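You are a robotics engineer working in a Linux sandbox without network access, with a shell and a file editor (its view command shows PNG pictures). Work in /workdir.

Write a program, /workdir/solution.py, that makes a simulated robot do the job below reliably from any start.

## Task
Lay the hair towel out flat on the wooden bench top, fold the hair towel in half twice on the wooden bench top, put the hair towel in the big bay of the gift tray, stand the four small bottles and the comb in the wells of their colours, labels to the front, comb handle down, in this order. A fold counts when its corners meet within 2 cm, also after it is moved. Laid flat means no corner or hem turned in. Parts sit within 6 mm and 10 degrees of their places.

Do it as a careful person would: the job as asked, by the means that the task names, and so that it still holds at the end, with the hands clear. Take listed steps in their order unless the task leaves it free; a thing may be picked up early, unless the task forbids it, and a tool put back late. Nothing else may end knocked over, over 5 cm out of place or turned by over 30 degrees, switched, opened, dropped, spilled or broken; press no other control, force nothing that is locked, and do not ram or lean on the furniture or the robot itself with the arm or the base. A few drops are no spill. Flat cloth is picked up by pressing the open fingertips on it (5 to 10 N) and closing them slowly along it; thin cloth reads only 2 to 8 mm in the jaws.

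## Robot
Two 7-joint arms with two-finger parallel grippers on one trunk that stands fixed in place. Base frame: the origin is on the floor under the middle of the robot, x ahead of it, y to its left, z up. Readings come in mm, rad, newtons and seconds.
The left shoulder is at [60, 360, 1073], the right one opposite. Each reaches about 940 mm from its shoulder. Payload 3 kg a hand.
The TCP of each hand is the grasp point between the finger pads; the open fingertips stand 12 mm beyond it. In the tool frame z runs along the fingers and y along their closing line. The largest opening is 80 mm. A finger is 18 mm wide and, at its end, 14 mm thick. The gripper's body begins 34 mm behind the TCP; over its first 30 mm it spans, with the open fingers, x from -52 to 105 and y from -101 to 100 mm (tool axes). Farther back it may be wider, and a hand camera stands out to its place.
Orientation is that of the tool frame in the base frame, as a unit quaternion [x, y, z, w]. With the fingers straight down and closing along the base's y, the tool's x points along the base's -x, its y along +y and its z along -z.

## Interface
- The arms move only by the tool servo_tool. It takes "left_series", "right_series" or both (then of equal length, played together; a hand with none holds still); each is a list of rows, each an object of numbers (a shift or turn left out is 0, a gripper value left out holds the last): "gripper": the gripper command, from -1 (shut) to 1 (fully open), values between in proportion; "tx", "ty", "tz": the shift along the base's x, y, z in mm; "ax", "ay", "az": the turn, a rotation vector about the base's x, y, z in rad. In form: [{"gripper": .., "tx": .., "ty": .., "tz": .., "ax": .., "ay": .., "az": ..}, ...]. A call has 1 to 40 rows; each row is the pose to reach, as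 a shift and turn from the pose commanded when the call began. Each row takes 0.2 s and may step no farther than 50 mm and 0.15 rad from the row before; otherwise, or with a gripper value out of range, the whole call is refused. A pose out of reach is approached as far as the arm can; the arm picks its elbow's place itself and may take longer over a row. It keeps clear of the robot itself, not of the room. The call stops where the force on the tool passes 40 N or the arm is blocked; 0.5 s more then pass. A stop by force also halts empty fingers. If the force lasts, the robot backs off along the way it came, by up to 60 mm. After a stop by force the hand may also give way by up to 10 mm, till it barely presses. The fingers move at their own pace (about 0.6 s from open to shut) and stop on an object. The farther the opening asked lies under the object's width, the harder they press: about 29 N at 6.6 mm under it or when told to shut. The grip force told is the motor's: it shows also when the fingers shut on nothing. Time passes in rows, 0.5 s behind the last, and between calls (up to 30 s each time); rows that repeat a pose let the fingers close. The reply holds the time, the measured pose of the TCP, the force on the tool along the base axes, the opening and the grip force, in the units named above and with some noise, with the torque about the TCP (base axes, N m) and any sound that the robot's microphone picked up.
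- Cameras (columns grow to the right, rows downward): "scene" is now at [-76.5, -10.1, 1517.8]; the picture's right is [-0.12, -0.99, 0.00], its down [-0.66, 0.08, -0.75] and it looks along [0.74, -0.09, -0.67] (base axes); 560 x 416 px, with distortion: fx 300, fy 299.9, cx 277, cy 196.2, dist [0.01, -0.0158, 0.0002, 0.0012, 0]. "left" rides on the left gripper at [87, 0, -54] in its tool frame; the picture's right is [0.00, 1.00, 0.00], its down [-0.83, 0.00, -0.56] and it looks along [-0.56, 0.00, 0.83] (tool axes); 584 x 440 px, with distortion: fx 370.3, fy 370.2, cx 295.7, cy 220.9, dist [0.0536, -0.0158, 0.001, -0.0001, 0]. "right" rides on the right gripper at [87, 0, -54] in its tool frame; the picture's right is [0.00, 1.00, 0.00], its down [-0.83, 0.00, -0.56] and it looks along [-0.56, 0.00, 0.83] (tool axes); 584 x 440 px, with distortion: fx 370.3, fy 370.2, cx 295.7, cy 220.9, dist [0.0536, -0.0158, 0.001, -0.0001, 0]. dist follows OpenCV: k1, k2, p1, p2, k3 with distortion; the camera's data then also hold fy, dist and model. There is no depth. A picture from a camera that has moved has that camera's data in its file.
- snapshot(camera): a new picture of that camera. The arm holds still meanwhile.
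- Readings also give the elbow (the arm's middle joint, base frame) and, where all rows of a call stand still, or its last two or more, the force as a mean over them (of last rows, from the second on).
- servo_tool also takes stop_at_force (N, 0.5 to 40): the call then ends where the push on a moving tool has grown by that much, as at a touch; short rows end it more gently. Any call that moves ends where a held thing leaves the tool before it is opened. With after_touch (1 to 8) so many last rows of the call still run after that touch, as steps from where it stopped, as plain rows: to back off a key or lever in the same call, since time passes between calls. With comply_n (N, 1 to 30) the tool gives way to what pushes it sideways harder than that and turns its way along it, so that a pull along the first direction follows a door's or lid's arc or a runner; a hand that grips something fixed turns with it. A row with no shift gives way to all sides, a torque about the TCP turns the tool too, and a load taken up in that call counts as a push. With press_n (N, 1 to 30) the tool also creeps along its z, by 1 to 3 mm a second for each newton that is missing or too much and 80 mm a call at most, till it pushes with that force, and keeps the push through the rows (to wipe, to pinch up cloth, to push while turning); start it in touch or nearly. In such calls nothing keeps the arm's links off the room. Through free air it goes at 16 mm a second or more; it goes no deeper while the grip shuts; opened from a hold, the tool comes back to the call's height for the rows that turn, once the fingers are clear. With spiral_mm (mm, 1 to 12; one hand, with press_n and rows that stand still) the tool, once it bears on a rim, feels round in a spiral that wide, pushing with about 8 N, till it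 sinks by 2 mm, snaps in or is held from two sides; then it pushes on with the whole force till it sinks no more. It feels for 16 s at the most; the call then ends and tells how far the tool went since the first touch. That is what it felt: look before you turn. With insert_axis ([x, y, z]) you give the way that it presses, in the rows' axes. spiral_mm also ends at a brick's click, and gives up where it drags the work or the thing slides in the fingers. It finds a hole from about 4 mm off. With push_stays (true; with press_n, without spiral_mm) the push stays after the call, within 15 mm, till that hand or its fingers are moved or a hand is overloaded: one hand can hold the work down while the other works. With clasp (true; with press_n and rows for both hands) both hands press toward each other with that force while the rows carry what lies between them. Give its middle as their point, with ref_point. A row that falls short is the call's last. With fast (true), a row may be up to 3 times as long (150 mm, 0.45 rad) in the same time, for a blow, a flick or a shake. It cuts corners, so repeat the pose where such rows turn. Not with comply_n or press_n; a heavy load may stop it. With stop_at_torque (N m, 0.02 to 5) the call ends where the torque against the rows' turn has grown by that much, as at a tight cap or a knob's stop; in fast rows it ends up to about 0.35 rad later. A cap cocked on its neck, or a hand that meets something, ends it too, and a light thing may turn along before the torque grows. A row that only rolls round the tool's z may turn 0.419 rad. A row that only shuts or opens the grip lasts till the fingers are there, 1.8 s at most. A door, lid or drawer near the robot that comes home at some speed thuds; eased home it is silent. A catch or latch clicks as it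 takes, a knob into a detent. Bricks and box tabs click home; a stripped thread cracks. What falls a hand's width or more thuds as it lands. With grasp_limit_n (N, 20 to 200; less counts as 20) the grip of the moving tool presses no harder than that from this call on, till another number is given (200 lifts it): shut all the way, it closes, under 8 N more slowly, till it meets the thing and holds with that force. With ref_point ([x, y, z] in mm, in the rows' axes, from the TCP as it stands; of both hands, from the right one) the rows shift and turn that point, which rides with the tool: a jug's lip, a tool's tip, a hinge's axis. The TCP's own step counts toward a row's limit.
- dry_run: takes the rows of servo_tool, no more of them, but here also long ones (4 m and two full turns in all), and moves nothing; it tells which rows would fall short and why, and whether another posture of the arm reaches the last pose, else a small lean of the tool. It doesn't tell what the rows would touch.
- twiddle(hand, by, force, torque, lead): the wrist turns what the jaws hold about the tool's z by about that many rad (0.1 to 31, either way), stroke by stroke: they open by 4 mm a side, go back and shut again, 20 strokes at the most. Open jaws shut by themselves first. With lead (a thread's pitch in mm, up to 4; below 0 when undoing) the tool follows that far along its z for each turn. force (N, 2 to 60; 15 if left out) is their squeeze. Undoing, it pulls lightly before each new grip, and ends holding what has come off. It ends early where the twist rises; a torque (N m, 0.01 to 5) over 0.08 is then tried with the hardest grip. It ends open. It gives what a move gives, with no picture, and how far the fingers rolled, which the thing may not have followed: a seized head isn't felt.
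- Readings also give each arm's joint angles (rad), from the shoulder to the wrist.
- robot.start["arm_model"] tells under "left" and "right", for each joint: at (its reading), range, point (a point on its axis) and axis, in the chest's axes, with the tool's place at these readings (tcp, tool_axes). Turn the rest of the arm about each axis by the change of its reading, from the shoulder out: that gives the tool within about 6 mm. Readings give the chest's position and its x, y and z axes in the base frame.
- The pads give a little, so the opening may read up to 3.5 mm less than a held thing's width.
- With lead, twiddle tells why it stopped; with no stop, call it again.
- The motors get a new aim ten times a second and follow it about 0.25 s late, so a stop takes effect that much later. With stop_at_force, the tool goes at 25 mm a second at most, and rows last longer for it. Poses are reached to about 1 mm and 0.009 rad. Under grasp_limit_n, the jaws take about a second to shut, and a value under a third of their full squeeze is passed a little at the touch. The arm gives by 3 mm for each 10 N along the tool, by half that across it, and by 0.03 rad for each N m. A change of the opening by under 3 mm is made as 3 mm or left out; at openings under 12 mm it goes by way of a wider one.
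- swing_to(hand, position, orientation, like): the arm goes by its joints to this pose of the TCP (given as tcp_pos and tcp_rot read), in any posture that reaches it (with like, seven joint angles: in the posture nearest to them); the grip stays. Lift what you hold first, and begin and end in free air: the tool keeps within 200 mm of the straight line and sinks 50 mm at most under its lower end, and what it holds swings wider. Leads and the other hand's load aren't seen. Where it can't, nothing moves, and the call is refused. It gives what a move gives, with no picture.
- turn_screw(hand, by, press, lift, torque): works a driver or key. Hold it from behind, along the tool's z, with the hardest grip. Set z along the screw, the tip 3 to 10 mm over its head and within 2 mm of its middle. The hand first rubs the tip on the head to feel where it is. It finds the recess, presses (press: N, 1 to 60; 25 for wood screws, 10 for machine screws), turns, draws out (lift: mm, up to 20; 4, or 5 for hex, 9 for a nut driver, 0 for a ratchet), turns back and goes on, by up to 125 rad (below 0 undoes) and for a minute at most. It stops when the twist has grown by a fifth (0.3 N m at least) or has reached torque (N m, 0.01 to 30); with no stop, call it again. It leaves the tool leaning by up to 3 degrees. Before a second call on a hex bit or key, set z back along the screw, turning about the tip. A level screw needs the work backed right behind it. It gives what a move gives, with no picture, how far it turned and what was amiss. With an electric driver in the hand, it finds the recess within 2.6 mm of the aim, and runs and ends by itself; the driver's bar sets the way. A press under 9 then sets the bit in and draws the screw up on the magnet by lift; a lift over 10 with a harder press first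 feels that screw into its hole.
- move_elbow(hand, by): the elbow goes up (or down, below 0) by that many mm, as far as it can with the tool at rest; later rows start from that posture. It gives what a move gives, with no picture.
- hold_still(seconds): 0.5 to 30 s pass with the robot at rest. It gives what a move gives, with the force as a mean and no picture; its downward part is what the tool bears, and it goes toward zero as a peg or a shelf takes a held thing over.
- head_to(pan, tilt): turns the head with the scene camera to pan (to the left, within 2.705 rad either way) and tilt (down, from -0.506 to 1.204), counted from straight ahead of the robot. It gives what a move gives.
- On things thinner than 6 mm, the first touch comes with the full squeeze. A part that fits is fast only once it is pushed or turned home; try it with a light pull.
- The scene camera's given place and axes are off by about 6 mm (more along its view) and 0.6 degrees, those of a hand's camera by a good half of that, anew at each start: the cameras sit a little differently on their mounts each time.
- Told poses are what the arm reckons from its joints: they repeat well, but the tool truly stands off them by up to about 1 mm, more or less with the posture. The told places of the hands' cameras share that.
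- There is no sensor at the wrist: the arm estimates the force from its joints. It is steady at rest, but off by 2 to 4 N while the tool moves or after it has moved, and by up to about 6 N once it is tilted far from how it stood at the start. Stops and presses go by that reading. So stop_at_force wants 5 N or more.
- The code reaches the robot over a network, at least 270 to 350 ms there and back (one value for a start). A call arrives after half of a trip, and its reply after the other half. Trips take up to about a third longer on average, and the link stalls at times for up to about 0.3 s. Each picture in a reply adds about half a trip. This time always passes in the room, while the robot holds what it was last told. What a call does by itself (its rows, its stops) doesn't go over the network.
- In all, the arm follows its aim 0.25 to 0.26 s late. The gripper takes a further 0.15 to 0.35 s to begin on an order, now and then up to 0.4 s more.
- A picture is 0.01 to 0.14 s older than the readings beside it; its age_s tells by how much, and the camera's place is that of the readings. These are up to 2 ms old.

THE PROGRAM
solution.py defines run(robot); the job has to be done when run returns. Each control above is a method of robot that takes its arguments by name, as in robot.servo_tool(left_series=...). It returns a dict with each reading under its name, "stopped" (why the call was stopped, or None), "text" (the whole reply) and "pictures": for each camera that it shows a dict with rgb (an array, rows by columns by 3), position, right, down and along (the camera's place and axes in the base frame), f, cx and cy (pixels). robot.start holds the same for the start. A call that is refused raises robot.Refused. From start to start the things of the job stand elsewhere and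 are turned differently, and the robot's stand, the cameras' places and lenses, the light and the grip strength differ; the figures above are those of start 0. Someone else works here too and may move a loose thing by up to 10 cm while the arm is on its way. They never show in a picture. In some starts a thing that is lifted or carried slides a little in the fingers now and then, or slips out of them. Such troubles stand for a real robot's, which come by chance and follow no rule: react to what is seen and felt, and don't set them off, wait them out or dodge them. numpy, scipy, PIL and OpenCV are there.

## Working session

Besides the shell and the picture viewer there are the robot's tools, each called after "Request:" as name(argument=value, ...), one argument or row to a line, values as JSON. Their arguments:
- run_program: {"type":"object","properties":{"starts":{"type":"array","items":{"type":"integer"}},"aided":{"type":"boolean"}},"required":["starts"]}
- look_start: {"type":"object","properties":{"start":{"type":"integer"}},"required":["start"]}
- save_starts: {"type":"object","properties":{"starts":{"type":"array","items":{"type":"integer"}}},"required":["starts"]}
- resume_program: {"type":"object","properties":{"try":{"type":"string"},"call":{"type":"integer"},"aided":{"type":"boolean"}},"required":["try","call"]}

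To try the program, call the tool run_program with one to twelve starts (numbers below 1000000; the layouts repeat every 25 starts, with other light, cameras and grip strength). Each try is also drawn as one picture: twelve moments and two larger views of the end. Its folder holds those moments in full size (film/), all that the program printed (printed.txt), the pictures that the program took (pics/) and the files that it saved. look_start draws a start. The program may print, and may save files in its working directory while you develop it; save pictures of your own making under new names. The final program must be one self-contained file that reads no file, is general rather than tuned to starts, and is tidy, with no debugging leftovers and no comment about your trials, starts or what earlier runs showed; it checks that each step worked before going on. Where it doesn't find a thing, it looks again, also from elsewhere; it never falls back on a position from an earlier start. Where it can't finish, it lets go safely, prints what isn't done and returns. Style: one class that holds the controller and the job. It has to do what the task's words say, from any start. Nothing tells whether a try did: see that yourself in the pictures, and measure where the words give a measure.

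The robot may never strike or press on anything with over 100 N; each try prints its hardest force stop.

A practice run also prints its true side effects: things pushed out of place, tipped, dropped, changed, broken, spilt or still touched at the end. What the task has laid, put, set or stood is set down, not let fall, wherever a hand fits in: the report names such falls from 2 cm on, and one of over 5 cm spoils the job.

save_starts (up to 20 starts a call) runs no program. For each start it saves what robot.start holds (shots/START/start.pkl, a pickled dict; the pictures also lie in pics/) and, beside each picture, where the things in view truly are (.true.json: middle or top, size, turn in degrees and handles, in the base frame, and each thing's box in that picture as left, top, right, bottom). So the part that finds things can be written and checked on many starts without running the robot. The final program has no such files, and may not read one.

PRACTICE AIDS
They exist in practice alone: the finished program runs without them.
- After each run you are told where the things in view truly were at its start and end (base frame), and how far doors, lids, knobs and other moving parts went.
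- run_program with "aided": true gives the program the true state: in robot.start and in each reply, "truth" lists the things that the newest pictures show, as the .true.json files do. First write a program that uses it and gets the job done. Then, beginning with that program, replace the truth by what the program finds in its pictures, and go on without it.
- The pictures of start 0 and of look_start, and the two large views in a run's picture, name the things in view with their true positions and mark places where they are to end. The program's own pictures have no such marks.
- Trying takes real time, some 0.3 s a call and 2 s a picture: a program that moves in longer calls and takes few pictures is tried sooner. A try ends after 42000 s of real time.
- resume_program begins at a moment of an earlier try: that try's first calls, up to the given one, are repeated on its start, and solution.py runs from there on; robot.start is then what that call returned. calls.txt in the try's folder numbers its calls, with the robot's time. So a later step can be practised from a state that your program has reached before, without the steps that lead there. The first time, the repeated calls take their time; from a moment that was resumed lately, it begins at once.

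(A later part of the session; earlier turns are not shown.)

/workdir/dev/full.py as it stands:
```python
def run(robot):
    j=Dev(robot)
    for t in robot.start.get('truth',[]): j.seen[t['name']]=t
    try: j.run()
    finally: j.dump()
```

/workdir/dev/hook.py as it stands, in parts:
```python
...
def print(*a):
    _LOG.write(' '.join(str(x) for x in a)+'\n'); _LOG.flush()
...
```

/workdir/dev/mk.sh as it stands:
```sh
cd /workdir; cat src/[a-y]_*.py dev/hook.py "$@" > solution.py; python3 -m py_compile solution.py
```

View /workdir/runs/047_start500/film.png

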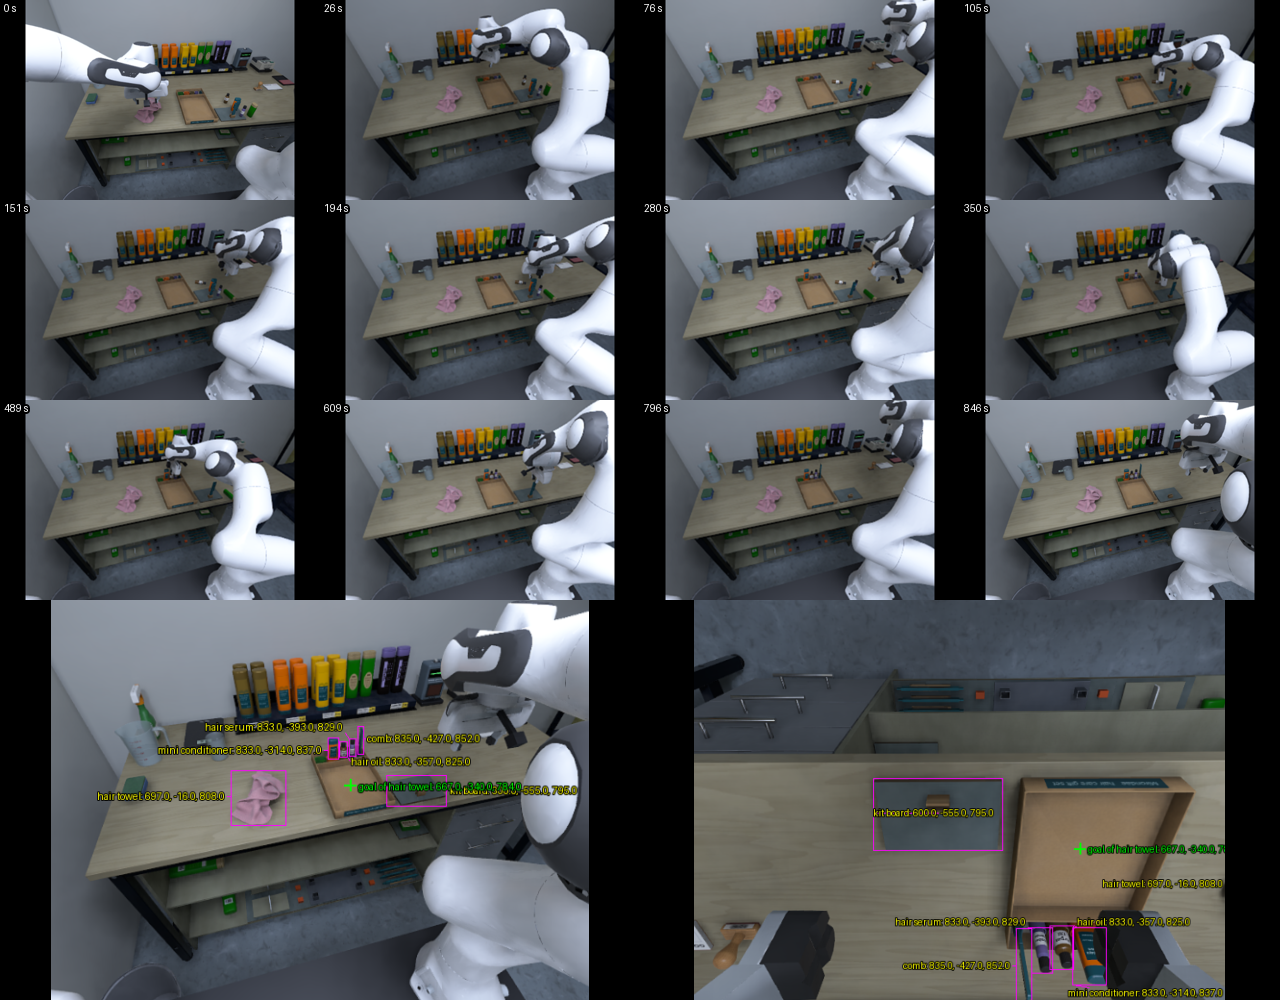

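```bash
cd /workdir && cat src/d_towel.py
```

```text
    # ------------------------------------------------------------ seeing and holding the towel

    def survey(self, hand):
        """A picture of the free part of the bench and the towel's outline in it."""
        for x, y, distance in ((690., 290., 500.), (680., 150., 560.), (680., 400., 560.)):
            yaw = 0. if hand == 'left' else 35.
            self.go({hand: [self.shifted(hand, vec(0, 0, max(0., 950. - self.tcp(hand)[2]))),
                            self.viewpoint(vec(x, self.lane + y, BENCH), distance, yaw, 5.)]}, rest=1)
            picture = self.picture(hand)
            ring = towel_outline(picture, (FRONT - 90, self.lane - 260), (970, self.lane + 720))
            if ring is not None:
                return picture, ring
        raise Setback('the towel is not to be seen')

    def close_up(self, hand, corner):
        """The corner as the hand that hovers over it sees it."""
        picture = self.picture(hand)
        ring = towel_outline(picture, corner.tip - 110, corner.tip + 110)
        if ring is not None:
            for seen in towel_corners(picture, ring):
                if norm(seen.tip - corner.tip) < 18 and seen.into @ corner.into > 0.85 and seen.flaw < 12:
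                    return seen
            seen = point_towards(ring, -corner.into, corner.tip)
            if norm(seen.tip - corner.tip) < 44 and seen.into @ corner.into > 0.5:
                return seen
        raise Setback('the corner is not where it was')

    @staticmethod
    def corner_pinch(hand, corner):
        """Fingers on either side of a corner's middle line, both tips level; None if out of reach."""
        at = vec(*(corner.tip + INSET * corner.into), BENCH + 24)
        yaw = wrap(heading(corner.into), MID_YAW[hand])
        if abs(yaw - MID_YAW[hand]) > 125:
            yaw = wrap(yaw, MID_YAW[hand], 180.)
        tilt = least_tilt(hand, at, yaw, corner.into, 14)
        return None if tilt is None or at[0] < FRONT + 12 else Pinch(Aim(at, yaw, tilt, 52.), corner.into, UPRIGHT)

    @staticmethod
    def hem_pinch(hand, corner):
        """Next to a near corner, one finger stands on the cloth and the other pushes the hem up to it."""
        angle = wrap(heading(corner.into) + SIDE[hand] * 45)
        across, yaw = direction(angle), angle - SIDE[hand] * 90
        at = vec(*(corner.tip + 14 * across + HEM_INSET * direction(yaw)), BENCH + 20)
        usable = abs(angle) < 45 and at[0] > FRONT + 24 and in_reach(hand, at, tool_axes(yaw, 3 * across))
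        return Pinch(Aim(at, yaw, 3 * across, 44.), across, across) if usable else None

    def take(self, corners, plan):
        """Looks closely at each hand's corner and pinches the cloth as `plan` has it; returns the corners."""
        pinches = {hand: plan(hand, corner) for hand, corner in corners.items()}
        if None in pinches.values():
            raise Setback('the corner is out of reach')
        self.go({hand: Aim(vec(*pinch.aim.at[:2], BENCH + 110), pinch.aim.yaw, None, 80.)
                 for hand, pinch in pinches.items()}, rest=1)
        corners = {hand: self.close_up(hand, corner) for hand, corner in corners.items()}
        for hand, corner in corners.items():
            pinch = plan(hand, corner) or pinches[hand]
            pinches[hand] = pinch._replace(aim=pinch.aim._replace(yaw=wrap(pinch.aim.yaw, self.yaw(hand), 180.)))
        self.pinch(pinches)
        return corners

    def pinch(self, pinches):
        """Presses the open fingertips on the cloth, shuts them slowly along it and lifts it a little."""
        self.go({hand: [aim._replace(at=aim.at + (0, 0, 40)), aim] for hand, (aim, _, _) in pinches.items()})
        series = {}
        for hand, (aim, cloth, drift) in pinches.items():
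            gaps = [aim.gap] * 5 + list(np.linspace(aim.gap, 14., int((aim.gap - 14) / 7) + 1)[1:]) + [0.] * 4
            series[f'{hand}_series'] = [{'gripper': gap / 40. - 1, 'tx': drift[0] * (aim.gap - gap) / 2,
                                         'ty': drift[1] * (aim.gap - gap) / 2} for gap in gaps]
            self.cloth[hand] = wrap(heading(cloth) - aim.yaw)
        if self.call('servo_tool', **series, press_n=7., grasp_limit_n=60.)['stopped']:
            self.call('servo_tool', **{key: [{'gripper': -1.}] * 4 for key in series}, press_n=7.)
        self.go({hand: self.shifted(hand, vec(*(12 * pinch.cloth), 45)) for hand, pinch in pinches.items()}, step=25.)
        self.check_hold(*pinches)

    def check_hold(self, *hands):
        for hand in hands:
            if not 1.2 < self.gap(hand) < 30:
                raise Setback(f'the {hand} hand has no hold on the cloth')

    def trailing(self, hand, angle):
        """The yaw at which the held cloth leaves the fingers in a given direction."""
        yaw = wrap(angle - self.cloth[hand], MID_YAW[hand])
        return float(np.clip(yaw, MID_YAW[hand] - 135, MID_YAW[hand] + 135))

    def let_go(self, *hands):
        """Opens the fingers and lifts them off, away from the cloth, so that its edge unrolls outward."""
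        away = {hand: -direction(self.yaw(hand) + self.cloth.pop(hand)) for hand in hands}
        self.go({hand: [self.shifted(hand, vec(0, 0, 0), 44.)] * 5
                 + [Aim(self.tcp(hand) + vec(*(reach * away[hand]), rise)) for reach, rise in ((15, 5), (28, 25), (28, 90))]
                 for hand in hands})

    def put_down(self):
        """Lays whatever cloth is still held on the free part of the bench, and clears the view."""
        self.cloth = {hand: angle for hand, angle in self.cloth.items() if self.gap(hand) > 1.2}
        if self.cloth:
            half = min(norm(self.tcp('left') - self.tcp('right')) / 2, 150.)
            if len(self.cloth) == 1:
                self.park(*set(HANDS) - set(self.cloth))
                half = 20.
            self.move({hand: [Aim(vec(x, self.lane + 270 + SIDE[hand] * half, z), -SIDE[hand] * 60.)
                              for x, z in ((570., 1150.), (760., 830.))] for hand in self.cloth}, step=30.)
            self.let_go(*self.cloth)
        self.park('right')

    # ------------------------------------------------------------ laying the towel out

    def fetch(self, ring):
        """Lifts the towel off the tray, by a point well inside its outline and clear of the tray's walls."""
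        grid = np.mgrid[FRONT + 20:860:8, ring[:, 1].min():ring[:, 1].max():8].reshape(2, -1).T
        walls = placed(self.tray, tray_edges()[:, 0])[:, :2]
        at = max(grid, key=lambda at: min(cv2.pointPolygonTest(ring[::5].astype(np.float32), tuple(at), True),
                                          np.linalg.norm(walls - at, axis=1).min() - 25))
        self.park('left')
        self.go({'right': Aim(vec(*at, CLEAR + 50), 0., None, 52.)})
        self.go({'right': Aim(vec(*at, BENCH + 90))})
        self.move({'right': Aim(vec(*at, BENCH + 20))}, step=5., stop_at_force=5.)
        self.pinch({'right': Pinch(Aim(self.tcp('right'), 0., self.tilt('right'), 52.), UPRIGHT, UPRIGHT)})
        self.go({'right': Aim(vec(640., at[1], 1250.))}, step=30.)

    def drag_out(self, hand):
        """Hangs the towel from one hand and draws it out along the bench, its lowest point last."""
        def place(x, along, z):
            return vec(x, self.lane + 310 + SIDE[hand] * along, z)

        yaw = self.trailing(hand, -SIDE[hand] * 90.)
        here = self.tcp(hand)
        self.go({hand: [Aim(vec(*(here + place(640, -100, 0))[:2] / 2, 1120.)), Aim(place(610, -240, 1300), yaw)]},
                step=35., rest=3)
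        self.go({hand: [Aim(place(*p)) for p in ((615, -210, 1268), (630, -100, 1215), (655, 50, 1090),
                                                 (680, 190, 940), (690, 270, 850))]}, step=30.)
        self.check_hold(hand)

    def drape(self, middle, span, end, slant=None):
        """Spreads the towel between the hands, hangs it before the bench and draws it up over the edge.

        With a slant, the cloth leaves the hands that far turned and `span` is only the most it may give.
        """
        def pair(x, half, z):
            return {hand: Aim(vec(x, middle + SIDE[hand] * half, z),
                              self.trailing(hand, -SIDE[hand] * slant) if slant else -SIDE[hand] * 90.) for hand in HANDS}

        half = span / 2
        if slant:
            half = min(span, norm((self.tcp('left') - self.tcp('right'))[:2]) + 20) / 2 - 25
            self.go(pair(600., half, 1110.), step=35.)
            self.move(pair(600., span / 2 + 15, 1110.), step=10., stop_at_force=5.)
            half = (self.tcp('left')[1] - self.tcp('right')[1]) / 2 - 6
        else:
            self.go(pair(600., half - 5, 1110.), step=35.)
        self.check_hold(*HANDS)
        self.go(pair(470., half, 1090.), step=30., rest=3)
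        way = [pair(x, half, z) for x, z in ((470., 960.), (560., 920.), (end - 90, 850.), (end, 822. if slant else 806.))]
        self.go({hand: [aims[hand] for aims in way] for hand in HANDS}, step=30.)
        self.check_hold(*HANDS)

    def flat_corners(self, picture, ring):
        """The near and the far corners, by hand, if the towel lies flat and squarely where it can be folded."""
        corners = [corner for corner in towel_corners(picture, ring) if corner.flaw < 8][:4]
        if len(corners) < 4 or area(ring) < 0.95 * LONG * SHORT:
            return None
        corners.sort(key=lambda corner: corner.tip[0])
        near, far = (dict(zip(HANDS, sorted(corners[k:k + 2], key=lambda corner: -corner.tip[1]))) for k in (0, 2))
        misfit = [norm(far[hand].tip - near[hand].tip) - SHORT for hand in HANDS]
        misfit += [norm(ends['left'].tip - ends['right'].tip) - LONG for ends in (near, far)]
        misfit += [0.7 * (norm(far['left'].tip - near['right'].tip) - norm(far['right'].tip - near['left'].tip))]
        placed = (all(self.hem_pinch(hand, near[hand]) and far[hand].tip[0] < 880 for hand in HANDS)
                  and abs(far['right'].tip[1] - self.towel_right()) < 35)
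        return (near, far) if placed and max(map(abs, misfit)) < 15 else None

    def near_hem(self, ring, corners):
        """The two ends of a long hem that lies bare and flat on the robot's side, or None."""
        for ends in combinations([corner for corner in corners if corner.flaw < 5], 2):
            right, left = sorted(ends, key=lambda corner: corner.tip[1])
            if bare_hem(ring, right, left) and self.hem_pinch('left', left) and self.hem_pinch('right', right):
                return {'left': left, 'right': right}
        return None

    def top_hem(self, picture, corners, held=None):
        """The two ends of a long hem that lies on top of the rest and that the hands can pinch, or None."""
        hems = []
        for first, other in permutations(corners + ([held] if held else []), 2):
            hem = other.tip - first.tip
            right, left = (first, other) if hem[1] > 0 else (other, first)
            if (first.flaw < 8 and 0.45 < first.into @ unit(hem) < 0.9 and other.into @ hem < 0
                    and -45 < norm(hem) - LONG < 30 and abs(hem[1]) > 260
                    and self.corner_pinch('left', left) and (right is held or self.corner_pinch('right', right))
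                    and hem_clarity(picture, first.tip, other.tip) > 0.05):
                hems.append((right is not held, first.flaw + min(other.flaw, 20), len(hems), left, right))
        return dict(zip(HANDS, min(hems)[3:])) if hems else None

    def towel_right(self):
        """y of the flat towel's right edge: clear of the tray, and in reach of the left hand."""
        return max(self.lane + 35., -60.)

    def lay_roughly(self, ends):
        self.take(ends, self.corner_pinch)
        self.drape(self.towel_right() + LONG / 2, LONG - 1.4 * INSET, FRONT + SHORT - 15, 135.)
        self.let_go(*HANDS)

    def lay_neatly(self, ends):
        self.take(ends, self.hem_pinch)
        self.drape(self.towel_right() + LONG / 2, LONG - 2 * HEM_INSET, FRONT + SHORT - 3)
        self.cloth = {hand: -SIDE[hand] * 90. for hand in HANDS}
        self.let_go(*HANDS)

    def open_by_diagonal(self, corner):
        """From one corner, finds the opposite one and lays the towel doubled between the two."""
        self.take({'left': corner}, self.corner_pinch)
        self.drag_out('left')
        picture, ring = self.survey('right')
        held = self.tcp('left')[:2]
        ring_right = ring[ring[:, 1] < held[1]]
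        free = ring_right[np.argmax(np.linalg.norm(ring_right - held, axis=1))] if len(ring_right) else held
        if norm(free - held) < 410:
            self.let_go('left')
            return
        self.take({'right': point_towards(ring, unit(free - held))}, self.corner_pinch)
        self.drape(self.lane + 290., np.hypot(LONG, SHORT) - 2 * INSET, 790., 90.)
        self.let_go('left')
        picture, ring = self.survey('left')
        into = direction(self.yaw('right') + self.cloth['right'])
        held = Corner(self.tcp('right')[:2] - INSET * into, into, 0., np.inf)
        corners = [corner for corner in towel_corners(picture, ring) if norm(corner.tip - held.tip) > 150]
        ends = self.top_hem(picture, corners, held)
        if ends and ends['right'] is held:
            self.lay_roughly({'left': ends['left']})
        else:
            self.let_go('right')

    def lay_flat(self):
        """Works on the towel until it lies flat; returns its near and its far corners."""
        failed = []
        for _ in range(30):
            ends = None
            try:
                self.put_down()
                picture, ring = self.survey('left')
                if flat := self.flat_corners(picture, ring):
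                    return flat
                corners = towel_corners(picture, ring) + [point_towards(ring, direction(a)) for a in (135., 90., 180., -90.)]
                corners = [corner for corner in corners if sum(norm(corner.tip - tip) < 25 for tip in failed) < 2
                           and (corner.tip + INSET * corner.into)[1] > self.lane + 42]
                if ring[:, 1].mean() < self.lane + 40:
                    self.fetch(ring)
                elif ends := self.near_hem(ring, corners):
                    self.lay_neatly(ends)
                elif ends := self.top_hem(picture, corners):
                    self.lay_roughly(ends)
                else:
                    corners = [corner for corner in corners if self.corner_pinch('left', corner)]
                    if not corners:
                        failed.clear()
                        raise Setback('no corner of the towel is in reach')
                    ends = {'left': min(corners, key=lambda corner: min(corner.flaw, 30) + corner.tip[0] / 40)}
                    self.open_by_diagonal(ends['left'])
                    failed.clear()
            except Setback as setback:
                print(f'Laying the towel out: {setback}.')
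                failed += [corner.tip for corner in (ends or {}).values()]
        raise Setback('the towel could not be laid flat')
```

```bash
cd /workdir && cat src/e_fold.py src/f_bay.py; cat dev/r4.py; cat dev/sub.py; grep -h "left the tool" runs/04[3-7]*/log.txt | grep '#.*stopped stopped' | cut -c1-80; grep -l "left the tool" runs/04[3-7]*/log.txt
```

```text
    # ------------------------------------------------------------ folding

    def turn_over(self, ends, onward, height, release):
        """Carries the held edge over in an arch until the rear fingertip pins it at each hand's aim.

        That finger stays put while the other opens, so the edge unrolls from a known place.
        """
        ways, opening = {}, {}
        for hand, end in ends.items():
            tilt = least_tilt(hand, end.at + vec(*(20 * onward), 10), end.yaw)
            if tilt is None:
                raise Setback('the fold is out of reach')
            tilt = tilt + max(0., 5. - tilt @ onward) * onward
            axes = tool_axes(end.yaw, tilt)
            spread = axes[:, 1] * np.sign(axes[:2, 1] @ onward)
            start, goal = self.tcp(hand), end.at - 12 * axes[:, 2] + 2 * spread + (0, 0, 8 * spread[2] + 5 * abs(axes[2, 0]))
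            ways[hand] = [Aim(start + (goal - start) * (1 - np.cos(np.pi * part)) / 2 + (0, 0, height * np.sin(np.pi * part)),
                              self.yaw(hand) + (end.yaw - self.yaw(hand)) * part,
                              self.tilt(hand) + (tilt - self.tilt(hand)) * min(1., 1.3 * part))
                          for part in np.linspace(0, 1, 9)[1:]]
            opening[hand] = [Aim(goal + spread * out + (0, 0, rise), end.yaw, tilt, gap) for gap, out, rise in release]
            opening[hand].append(Aim(goal + spread * 20 + (0, 0, 70)))
        self.go(ways, step=30., rest=1)
        self.check_hold(*ends)
        self.cloth.clear()
        self.go(opening)

    def fold_once(self, near, far):
        """Lays the near hem on the far one; returns the outer far corner at each end of the strip."""
        self.go({hand: Aim(vec(*(corner.tip + 30 * corner.into), BENCH + 130), -SIDE[hand] * 90., None, 80.)
                 for hand, corner in far.items()}, rest=1)
        far = {hand: self.close_up(hand, corner) for hand, corner in far.items()}
        if max(corner.flaw for corner in far.values()) > 8:
            raise Setback('a far corner does not lie flat')
        self.take(near, self.hem_pinch)
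        along = unit(far['left'].tip - far['right'].tip)
        across = right_of(along)
        middle = (far['left'].tip + far['right'].tip) / 2
        self.turn_over({hand: Aim(vec(*(middle - 42 * across + (SIDE[hand] * (LONG / 2 - HEM_INSET) - STAGGER) * along),
                                      BENCH + 8), heading(across) - SIDE[hand] * 90) for hand in HANDS}, across, 70., HEM_RELEASE)

        self.go({hand: Aim(vec(*(far[hand].tip - 70 * across - SIDE[hand] * 20 * along), BENCH + 150), -SIDE[hand] * 90., None, 80.)
                 for hand in HANDS}, rest=1)
        tips = {}
        for hand in HANDS:
            outward = SIDE[hand] * along
            ring = towel_outline(self.picture(hand), far[hand].tip - (220, 120), far[hand].tip + (80, 120), BENCH + 8)
            if ring is None:
                raise Setback('the folded towel is not where it was')
            end = box_round(ring[ring @ outward > (ring @ outward).max() - 70], along)
            tips[hand] = end.middle + end.length / 2 * outward + end.width / 2 * across
        return tips

    def fold_twice(self, tips):
        """Lays the left end of the strip on its right end; returns where the packet should now be."""
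        along = unit(tips['left'] - tips['right'])
        across = right_of(along)
        grip = Aim(vec(*(tips['left'] - 17 * along - 63 * across), BENCH + 25), heading(across), -5 * along, 46.)
        self.go({'left': grip._replace(at=grip.at + (0, 0, 80)), 'right': self.parking('right')})
        self.pinch({'left': Pinch(grip, -along, -along)})
        end = tips['right'] + (42 + STAGGER) * along - 63 * across
        self.turn_over({'left': Aim(vec(*end, BENCH + 16), heading(across))}, -along, 115., END_RELEASE)
        return Box(tips['right'] + LONG / 4 * along - SHORT / 4 * across, along, LONG / 2, SHORT / 2)

    # ------------------------------------------------------------ laying the towel in the tray

    def find_packet(self, guess, floor=BENCH):
        """The twice folded towel, seen from its open end: the rectangle round it, and how far apart its corners lie."""
        self.park('left')
        picture = self.look_at(vec(*(guess.middle - 30 * guess.along), floor + 18), 340., heading(guess.along), 5.)
        ring = towel_outline(picture, guess.middle - 240, guess.middle + 240, floor + 14)
        if ring is None:
            raise Setback('the folded towel is not where it was')
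        angle = wrap(cv2.minAreaRect(ring.astype(np.float32))[2], heading(guess.along), 90.)
        packet = box_round(ring, direction(angle))
        if abs(packet.length - 212) > 22 or abs(packet.width - 158) > 22:
            raise Setback('the towel is not folded evenly')
        return packet, max(fold_error(picture, ring, packet, floor + 20), packet.length - LONG / 2 + 2)

    def slide(self, hand, packet, middle, angle, height):
        """Rests the open fingertips on the folded towel and slides it to a place and a heading."""
        swing = angle - heading(packet.along)
        places = packet.middle + np.arange(0, 60, 3)[:, None] * unit(SHOULDER[hand][:2] - packet.middle)
        start = next((at for at in at_height(places, height) if in_reach(hand, at, FINGERS_DOWN)), None)
        if start is None:
            raise Setback('the folded towel is out of reach')
        end = vec(*middle, height) + turn((0, 0, 1), swing) @ (start - vec(*packet.middle, height))
        self.park(*set(HANDS) - {hand})
        self.go({hand: [Aim(start + (0, 0, 70), -swing / 2, None, 70.), Aim(start + (0, 0, 14), tilt=UPRIGHT)]})
        self.go({hand: [Aim(start, tilt=UPRIGHT)] * 2 + [Aim((start + end) / 2, swing / 2, UPRIGHT), Aim(end, tilt=UPRIGHT)]},
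                step=12., swing=5., rest=1)
        self.go({hand: [self.shifted(hand, vec(0, 0, 15)), self.shifted(hand, vec(0, 0, 90))]})
        return packet._replace(middle=middle, along=direction(angle))

    def bring_to_edge(self, packet):
        """Turns the folded towel's open end to the robot and draws it out over the bench's edge."""
        for attempt in range(4):
            middle = vec(FRONT - OVERHANG + packet.length / 2, np.clip(packet.middle[1], self.lane + 170, self.lane + 300))
            packet, _ = self.find_packet(self.slide('left', packet, middle, 0., BENCH + 27.5 - attempt))
            if abs(packet.middle[0] - packet.length / 2 - FRONT + OVERHANG) < 9 and abs(heading(packet.along)) < 7:
                return packet
        raise Setback('the folded towel does not follow the fingers')

    def lay_in_bay(self, packet):
        """Grips all four layers of the overhanging end, and lays the towel in the bay, its spine first."""
        y = packet.middle[1] - 22
        tilt = vec(48., 0.)
        grip = Aim(vec(FRONT - 5, y, BENCH + 12) - 12 * tool_axes(90., tilt)[:, 2], 90., tilt, 80.)
        self.go({'right': [Aim(vec(FRONT - 55, y, 920.), 90., UPRIGHT, 80.)]
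                 + [grip._replace(at=grip.at + shift) for shift in ((-50, 0, 40), (-45, 0, 0), (0, 0, 0))]}, step=30., rest=1)
        self.call('servo_tool', right_series=[{'gripper': -1.}] * 2, grasp_limit_n=60.)
        self.cloth['right'] = -90.
        self.check_hold('right')

        # The towel trails from the hand all the way: pushed, its layers would buckle and shift.
        yaw = heading(self.tray.axes[:, 0])
        end = BAY[0] + FRONT - packet.middle[0] - 2
        way = [Aim(placed(self.tray, vec(end + x, -15, z)), 90 + yaw, 20 * direction(yaw))
               for x, z in ((212, 245), (165, 190), (95, 140), (37, 90), (0, 42), (-10, 48), (-24, 120))]
        self.go({'right': [grip._replace(at=grip.at + (5, 0, 50), gap=None), Aim(vec(570., y, 950.), 90., vec(20., 0.)),
                           Aim(vec(650., y, 1030.), 90., UPRIGHT), way[0]._replace(tilt=None)]}, step=35., rest=2)
        self.check_hold('right')
        self.go({'right': way[1:5]}, step=25., rest=1)
        self.cloth.clear()
        self.go({'right': [way[4]._replace(gap=24.)] * 4 + [way[5]._replace(gap=36.)] * 3 + [way[6]._replace(tilt=UPRIGHT)]}, step=20.)
        return packet._replace(middle=placed(self.tray, BAY)[:2], along=direction(yaw))

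    def settle_in_bay(self, packet):
        """Brings the folded towel to the middle of the bay; tells how far apart its corners lie."""
        middle, angle = placed(self.tray, BAY)[:2], heading(self.tray.axes[:, 0])
        for attempt in range(3):
            packet, error = self.find_packet(packet, BENCH + BAY[2])
            if attempt == 2 or (norm(packet.middle - middle) < 6 and abs(heading(packet.along) - angle) < 5):
                return error
            packet = self.slide('right', packet, middle, angle, BENCH + BAY[2] + 27.5 - attempt)

    def pack_towel(self):
        """Lays the towel out, folds it twice and puts it in the bay, from the start again where a fold is off."""
        for limit in (15., 15., 16., 17., 18., 18., 20., np.inf, np.inf):
            try:
                packet, error = self.find_packet(self.fold_twice(self.fold_once(*self.lay_flat())))
                if error > limit:
                    raise Setback('the corners do not meet')
                packet = self.bring_to_edge(packet)
                self.measure_tray()
                packet = self.lay_in_bay(packet)
                self.measure_tray()
                error = self.settle_in_bay(packet)
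                if error > max(limit, 18.5):
                    raise Setback('the corners have moved apart')
                if error > 20:
                    print('Not done: the corners of the towel may be more than 2 cm apart.')
                return
            except Setback as setback:
                print(f'Folding the towel: {setback}.')
        raise Setback('the towel is not folded and in the bay')
def rel(j):
    c=np.array(j.seen['hair towel']['own_corners']); return max(norm(p[:2]-q[:2]) for p in c for q in c)
def run(robot):
    j=Dev(robot)
    for t in robot.start.get('truth',[]): j.seen[t['name']]=t
    j.glance_at_tray(); j.calibrate('right'); j.measure_tray(); j.park('right'); j.calibrate('left')
    for k in range(3):
        r=''
        try:
            t0=j.state['t']; f=j.lay_flat(); r+='lay %.0fs'%(j.state['t']-t0)
            p,_=j.find_packet(j.fold_twice(j.fold_once(*f))); r+=' fold %.0f'%rel(j)
            p=j.bring_to_edge(p); r+=' edge %.0f'%rel(j)
            p=j.lay_in_bay(p); r+=' laid %.0f %s'%(rel(j),(np.array(j.seen['hair towel']['centre'])-placed(j.tray,BAY))[:2].astype(int))
            j.settle_in_bay(p); r+=' end %.0f %s'%(rel(j),(np.array(j.seen['hair towel']['centre'])-placed(j.tray,BAY))[:2].astype(int))
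        except Setback as e: r+=' FAILED %s'%e
        print('RES n%d'%j.n,r)
    j.dump(); j.put_down()
def sub(path, *pairs):
    path='/workdir/src/'+path
    s=open(path).read()
    for a,b in pairs:
        assert s.count(a)==1,(path,a,s.count(a))
        s=s.replace(a,b)
    open(path,'w').write(s)
   #50 stopped stopped in row 5 (right hand): the held thing left the tool; the 
   #162 stopped stopped in row 5 (right hand): the held thing left the tool; the
   #98 stopped stopped in row 6 (right hand): the held thing left the tool; the 
   #26 stopped stopped in row 7 (right hand): the held thing left the tool; the 
   #122 stopped stopped in row 6 (right hand): the held thing left the tool; the
   #196 stopped stopped in row 4 (right hand): the held thing left the tool; the
   #124 stopped stopped in row 6 (right hand): the held thing left the tool; the
   #104 stopped stopped in row 5 (right hand): the held thing left the tool; the
   #133 stopped stopped in row 5 (right hand): the held thing left the tool; the
   #50 stopped stopped in row 6 (right hand): the held thing left the tool; the 
   #164 stopped stopped in row 4 (right hand): the held thing left the tool; the
   #51 stopped stopped in row 4 (right hand): the held thing left the tool; the 
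   #237 stopped stopped in row 5 (right hand): the held thing left the tool; the
runs/043_start108/log.txt
runs/043_start122/log.txt
runs/043_start303/log.txt
runs/043_start307/log.txt
runs/043_start321/log.txt
runs/045_start112/log.txt
runs/045_start304/log.txt
runs/045_start307/log.txt
runs/045_start416/log.txt
runs/047_start500/log.txt
```

```bash
cd /workdir && sh dev/mk.sh dev/full.py && python3 - <<'E'
import re,glob
for f in sorted(glob.glob('runs/04[3-7]*/log.txt')):
    for l in open(f):
        m=re.search(r'held (.*?) \[.*\[([\d.]+), (-?[\d.]+), ([\d.]+)\] [\d.]+ \| T \[([\d.]+), (-?[\d.]+)\] z([\d.]+) y\S+ t(\d+)',l)
        if m and int(m[8])<45 and (abs(float(m[4])-float(m[7]))>3 or int(m[8])>3): print(f[5:18],m[1],m[4],m[7],m[8])
E
```

```text
043_start122/ comb 835.2 806.0 5
043_start303/ hair oil 818.6 814.0 0
```

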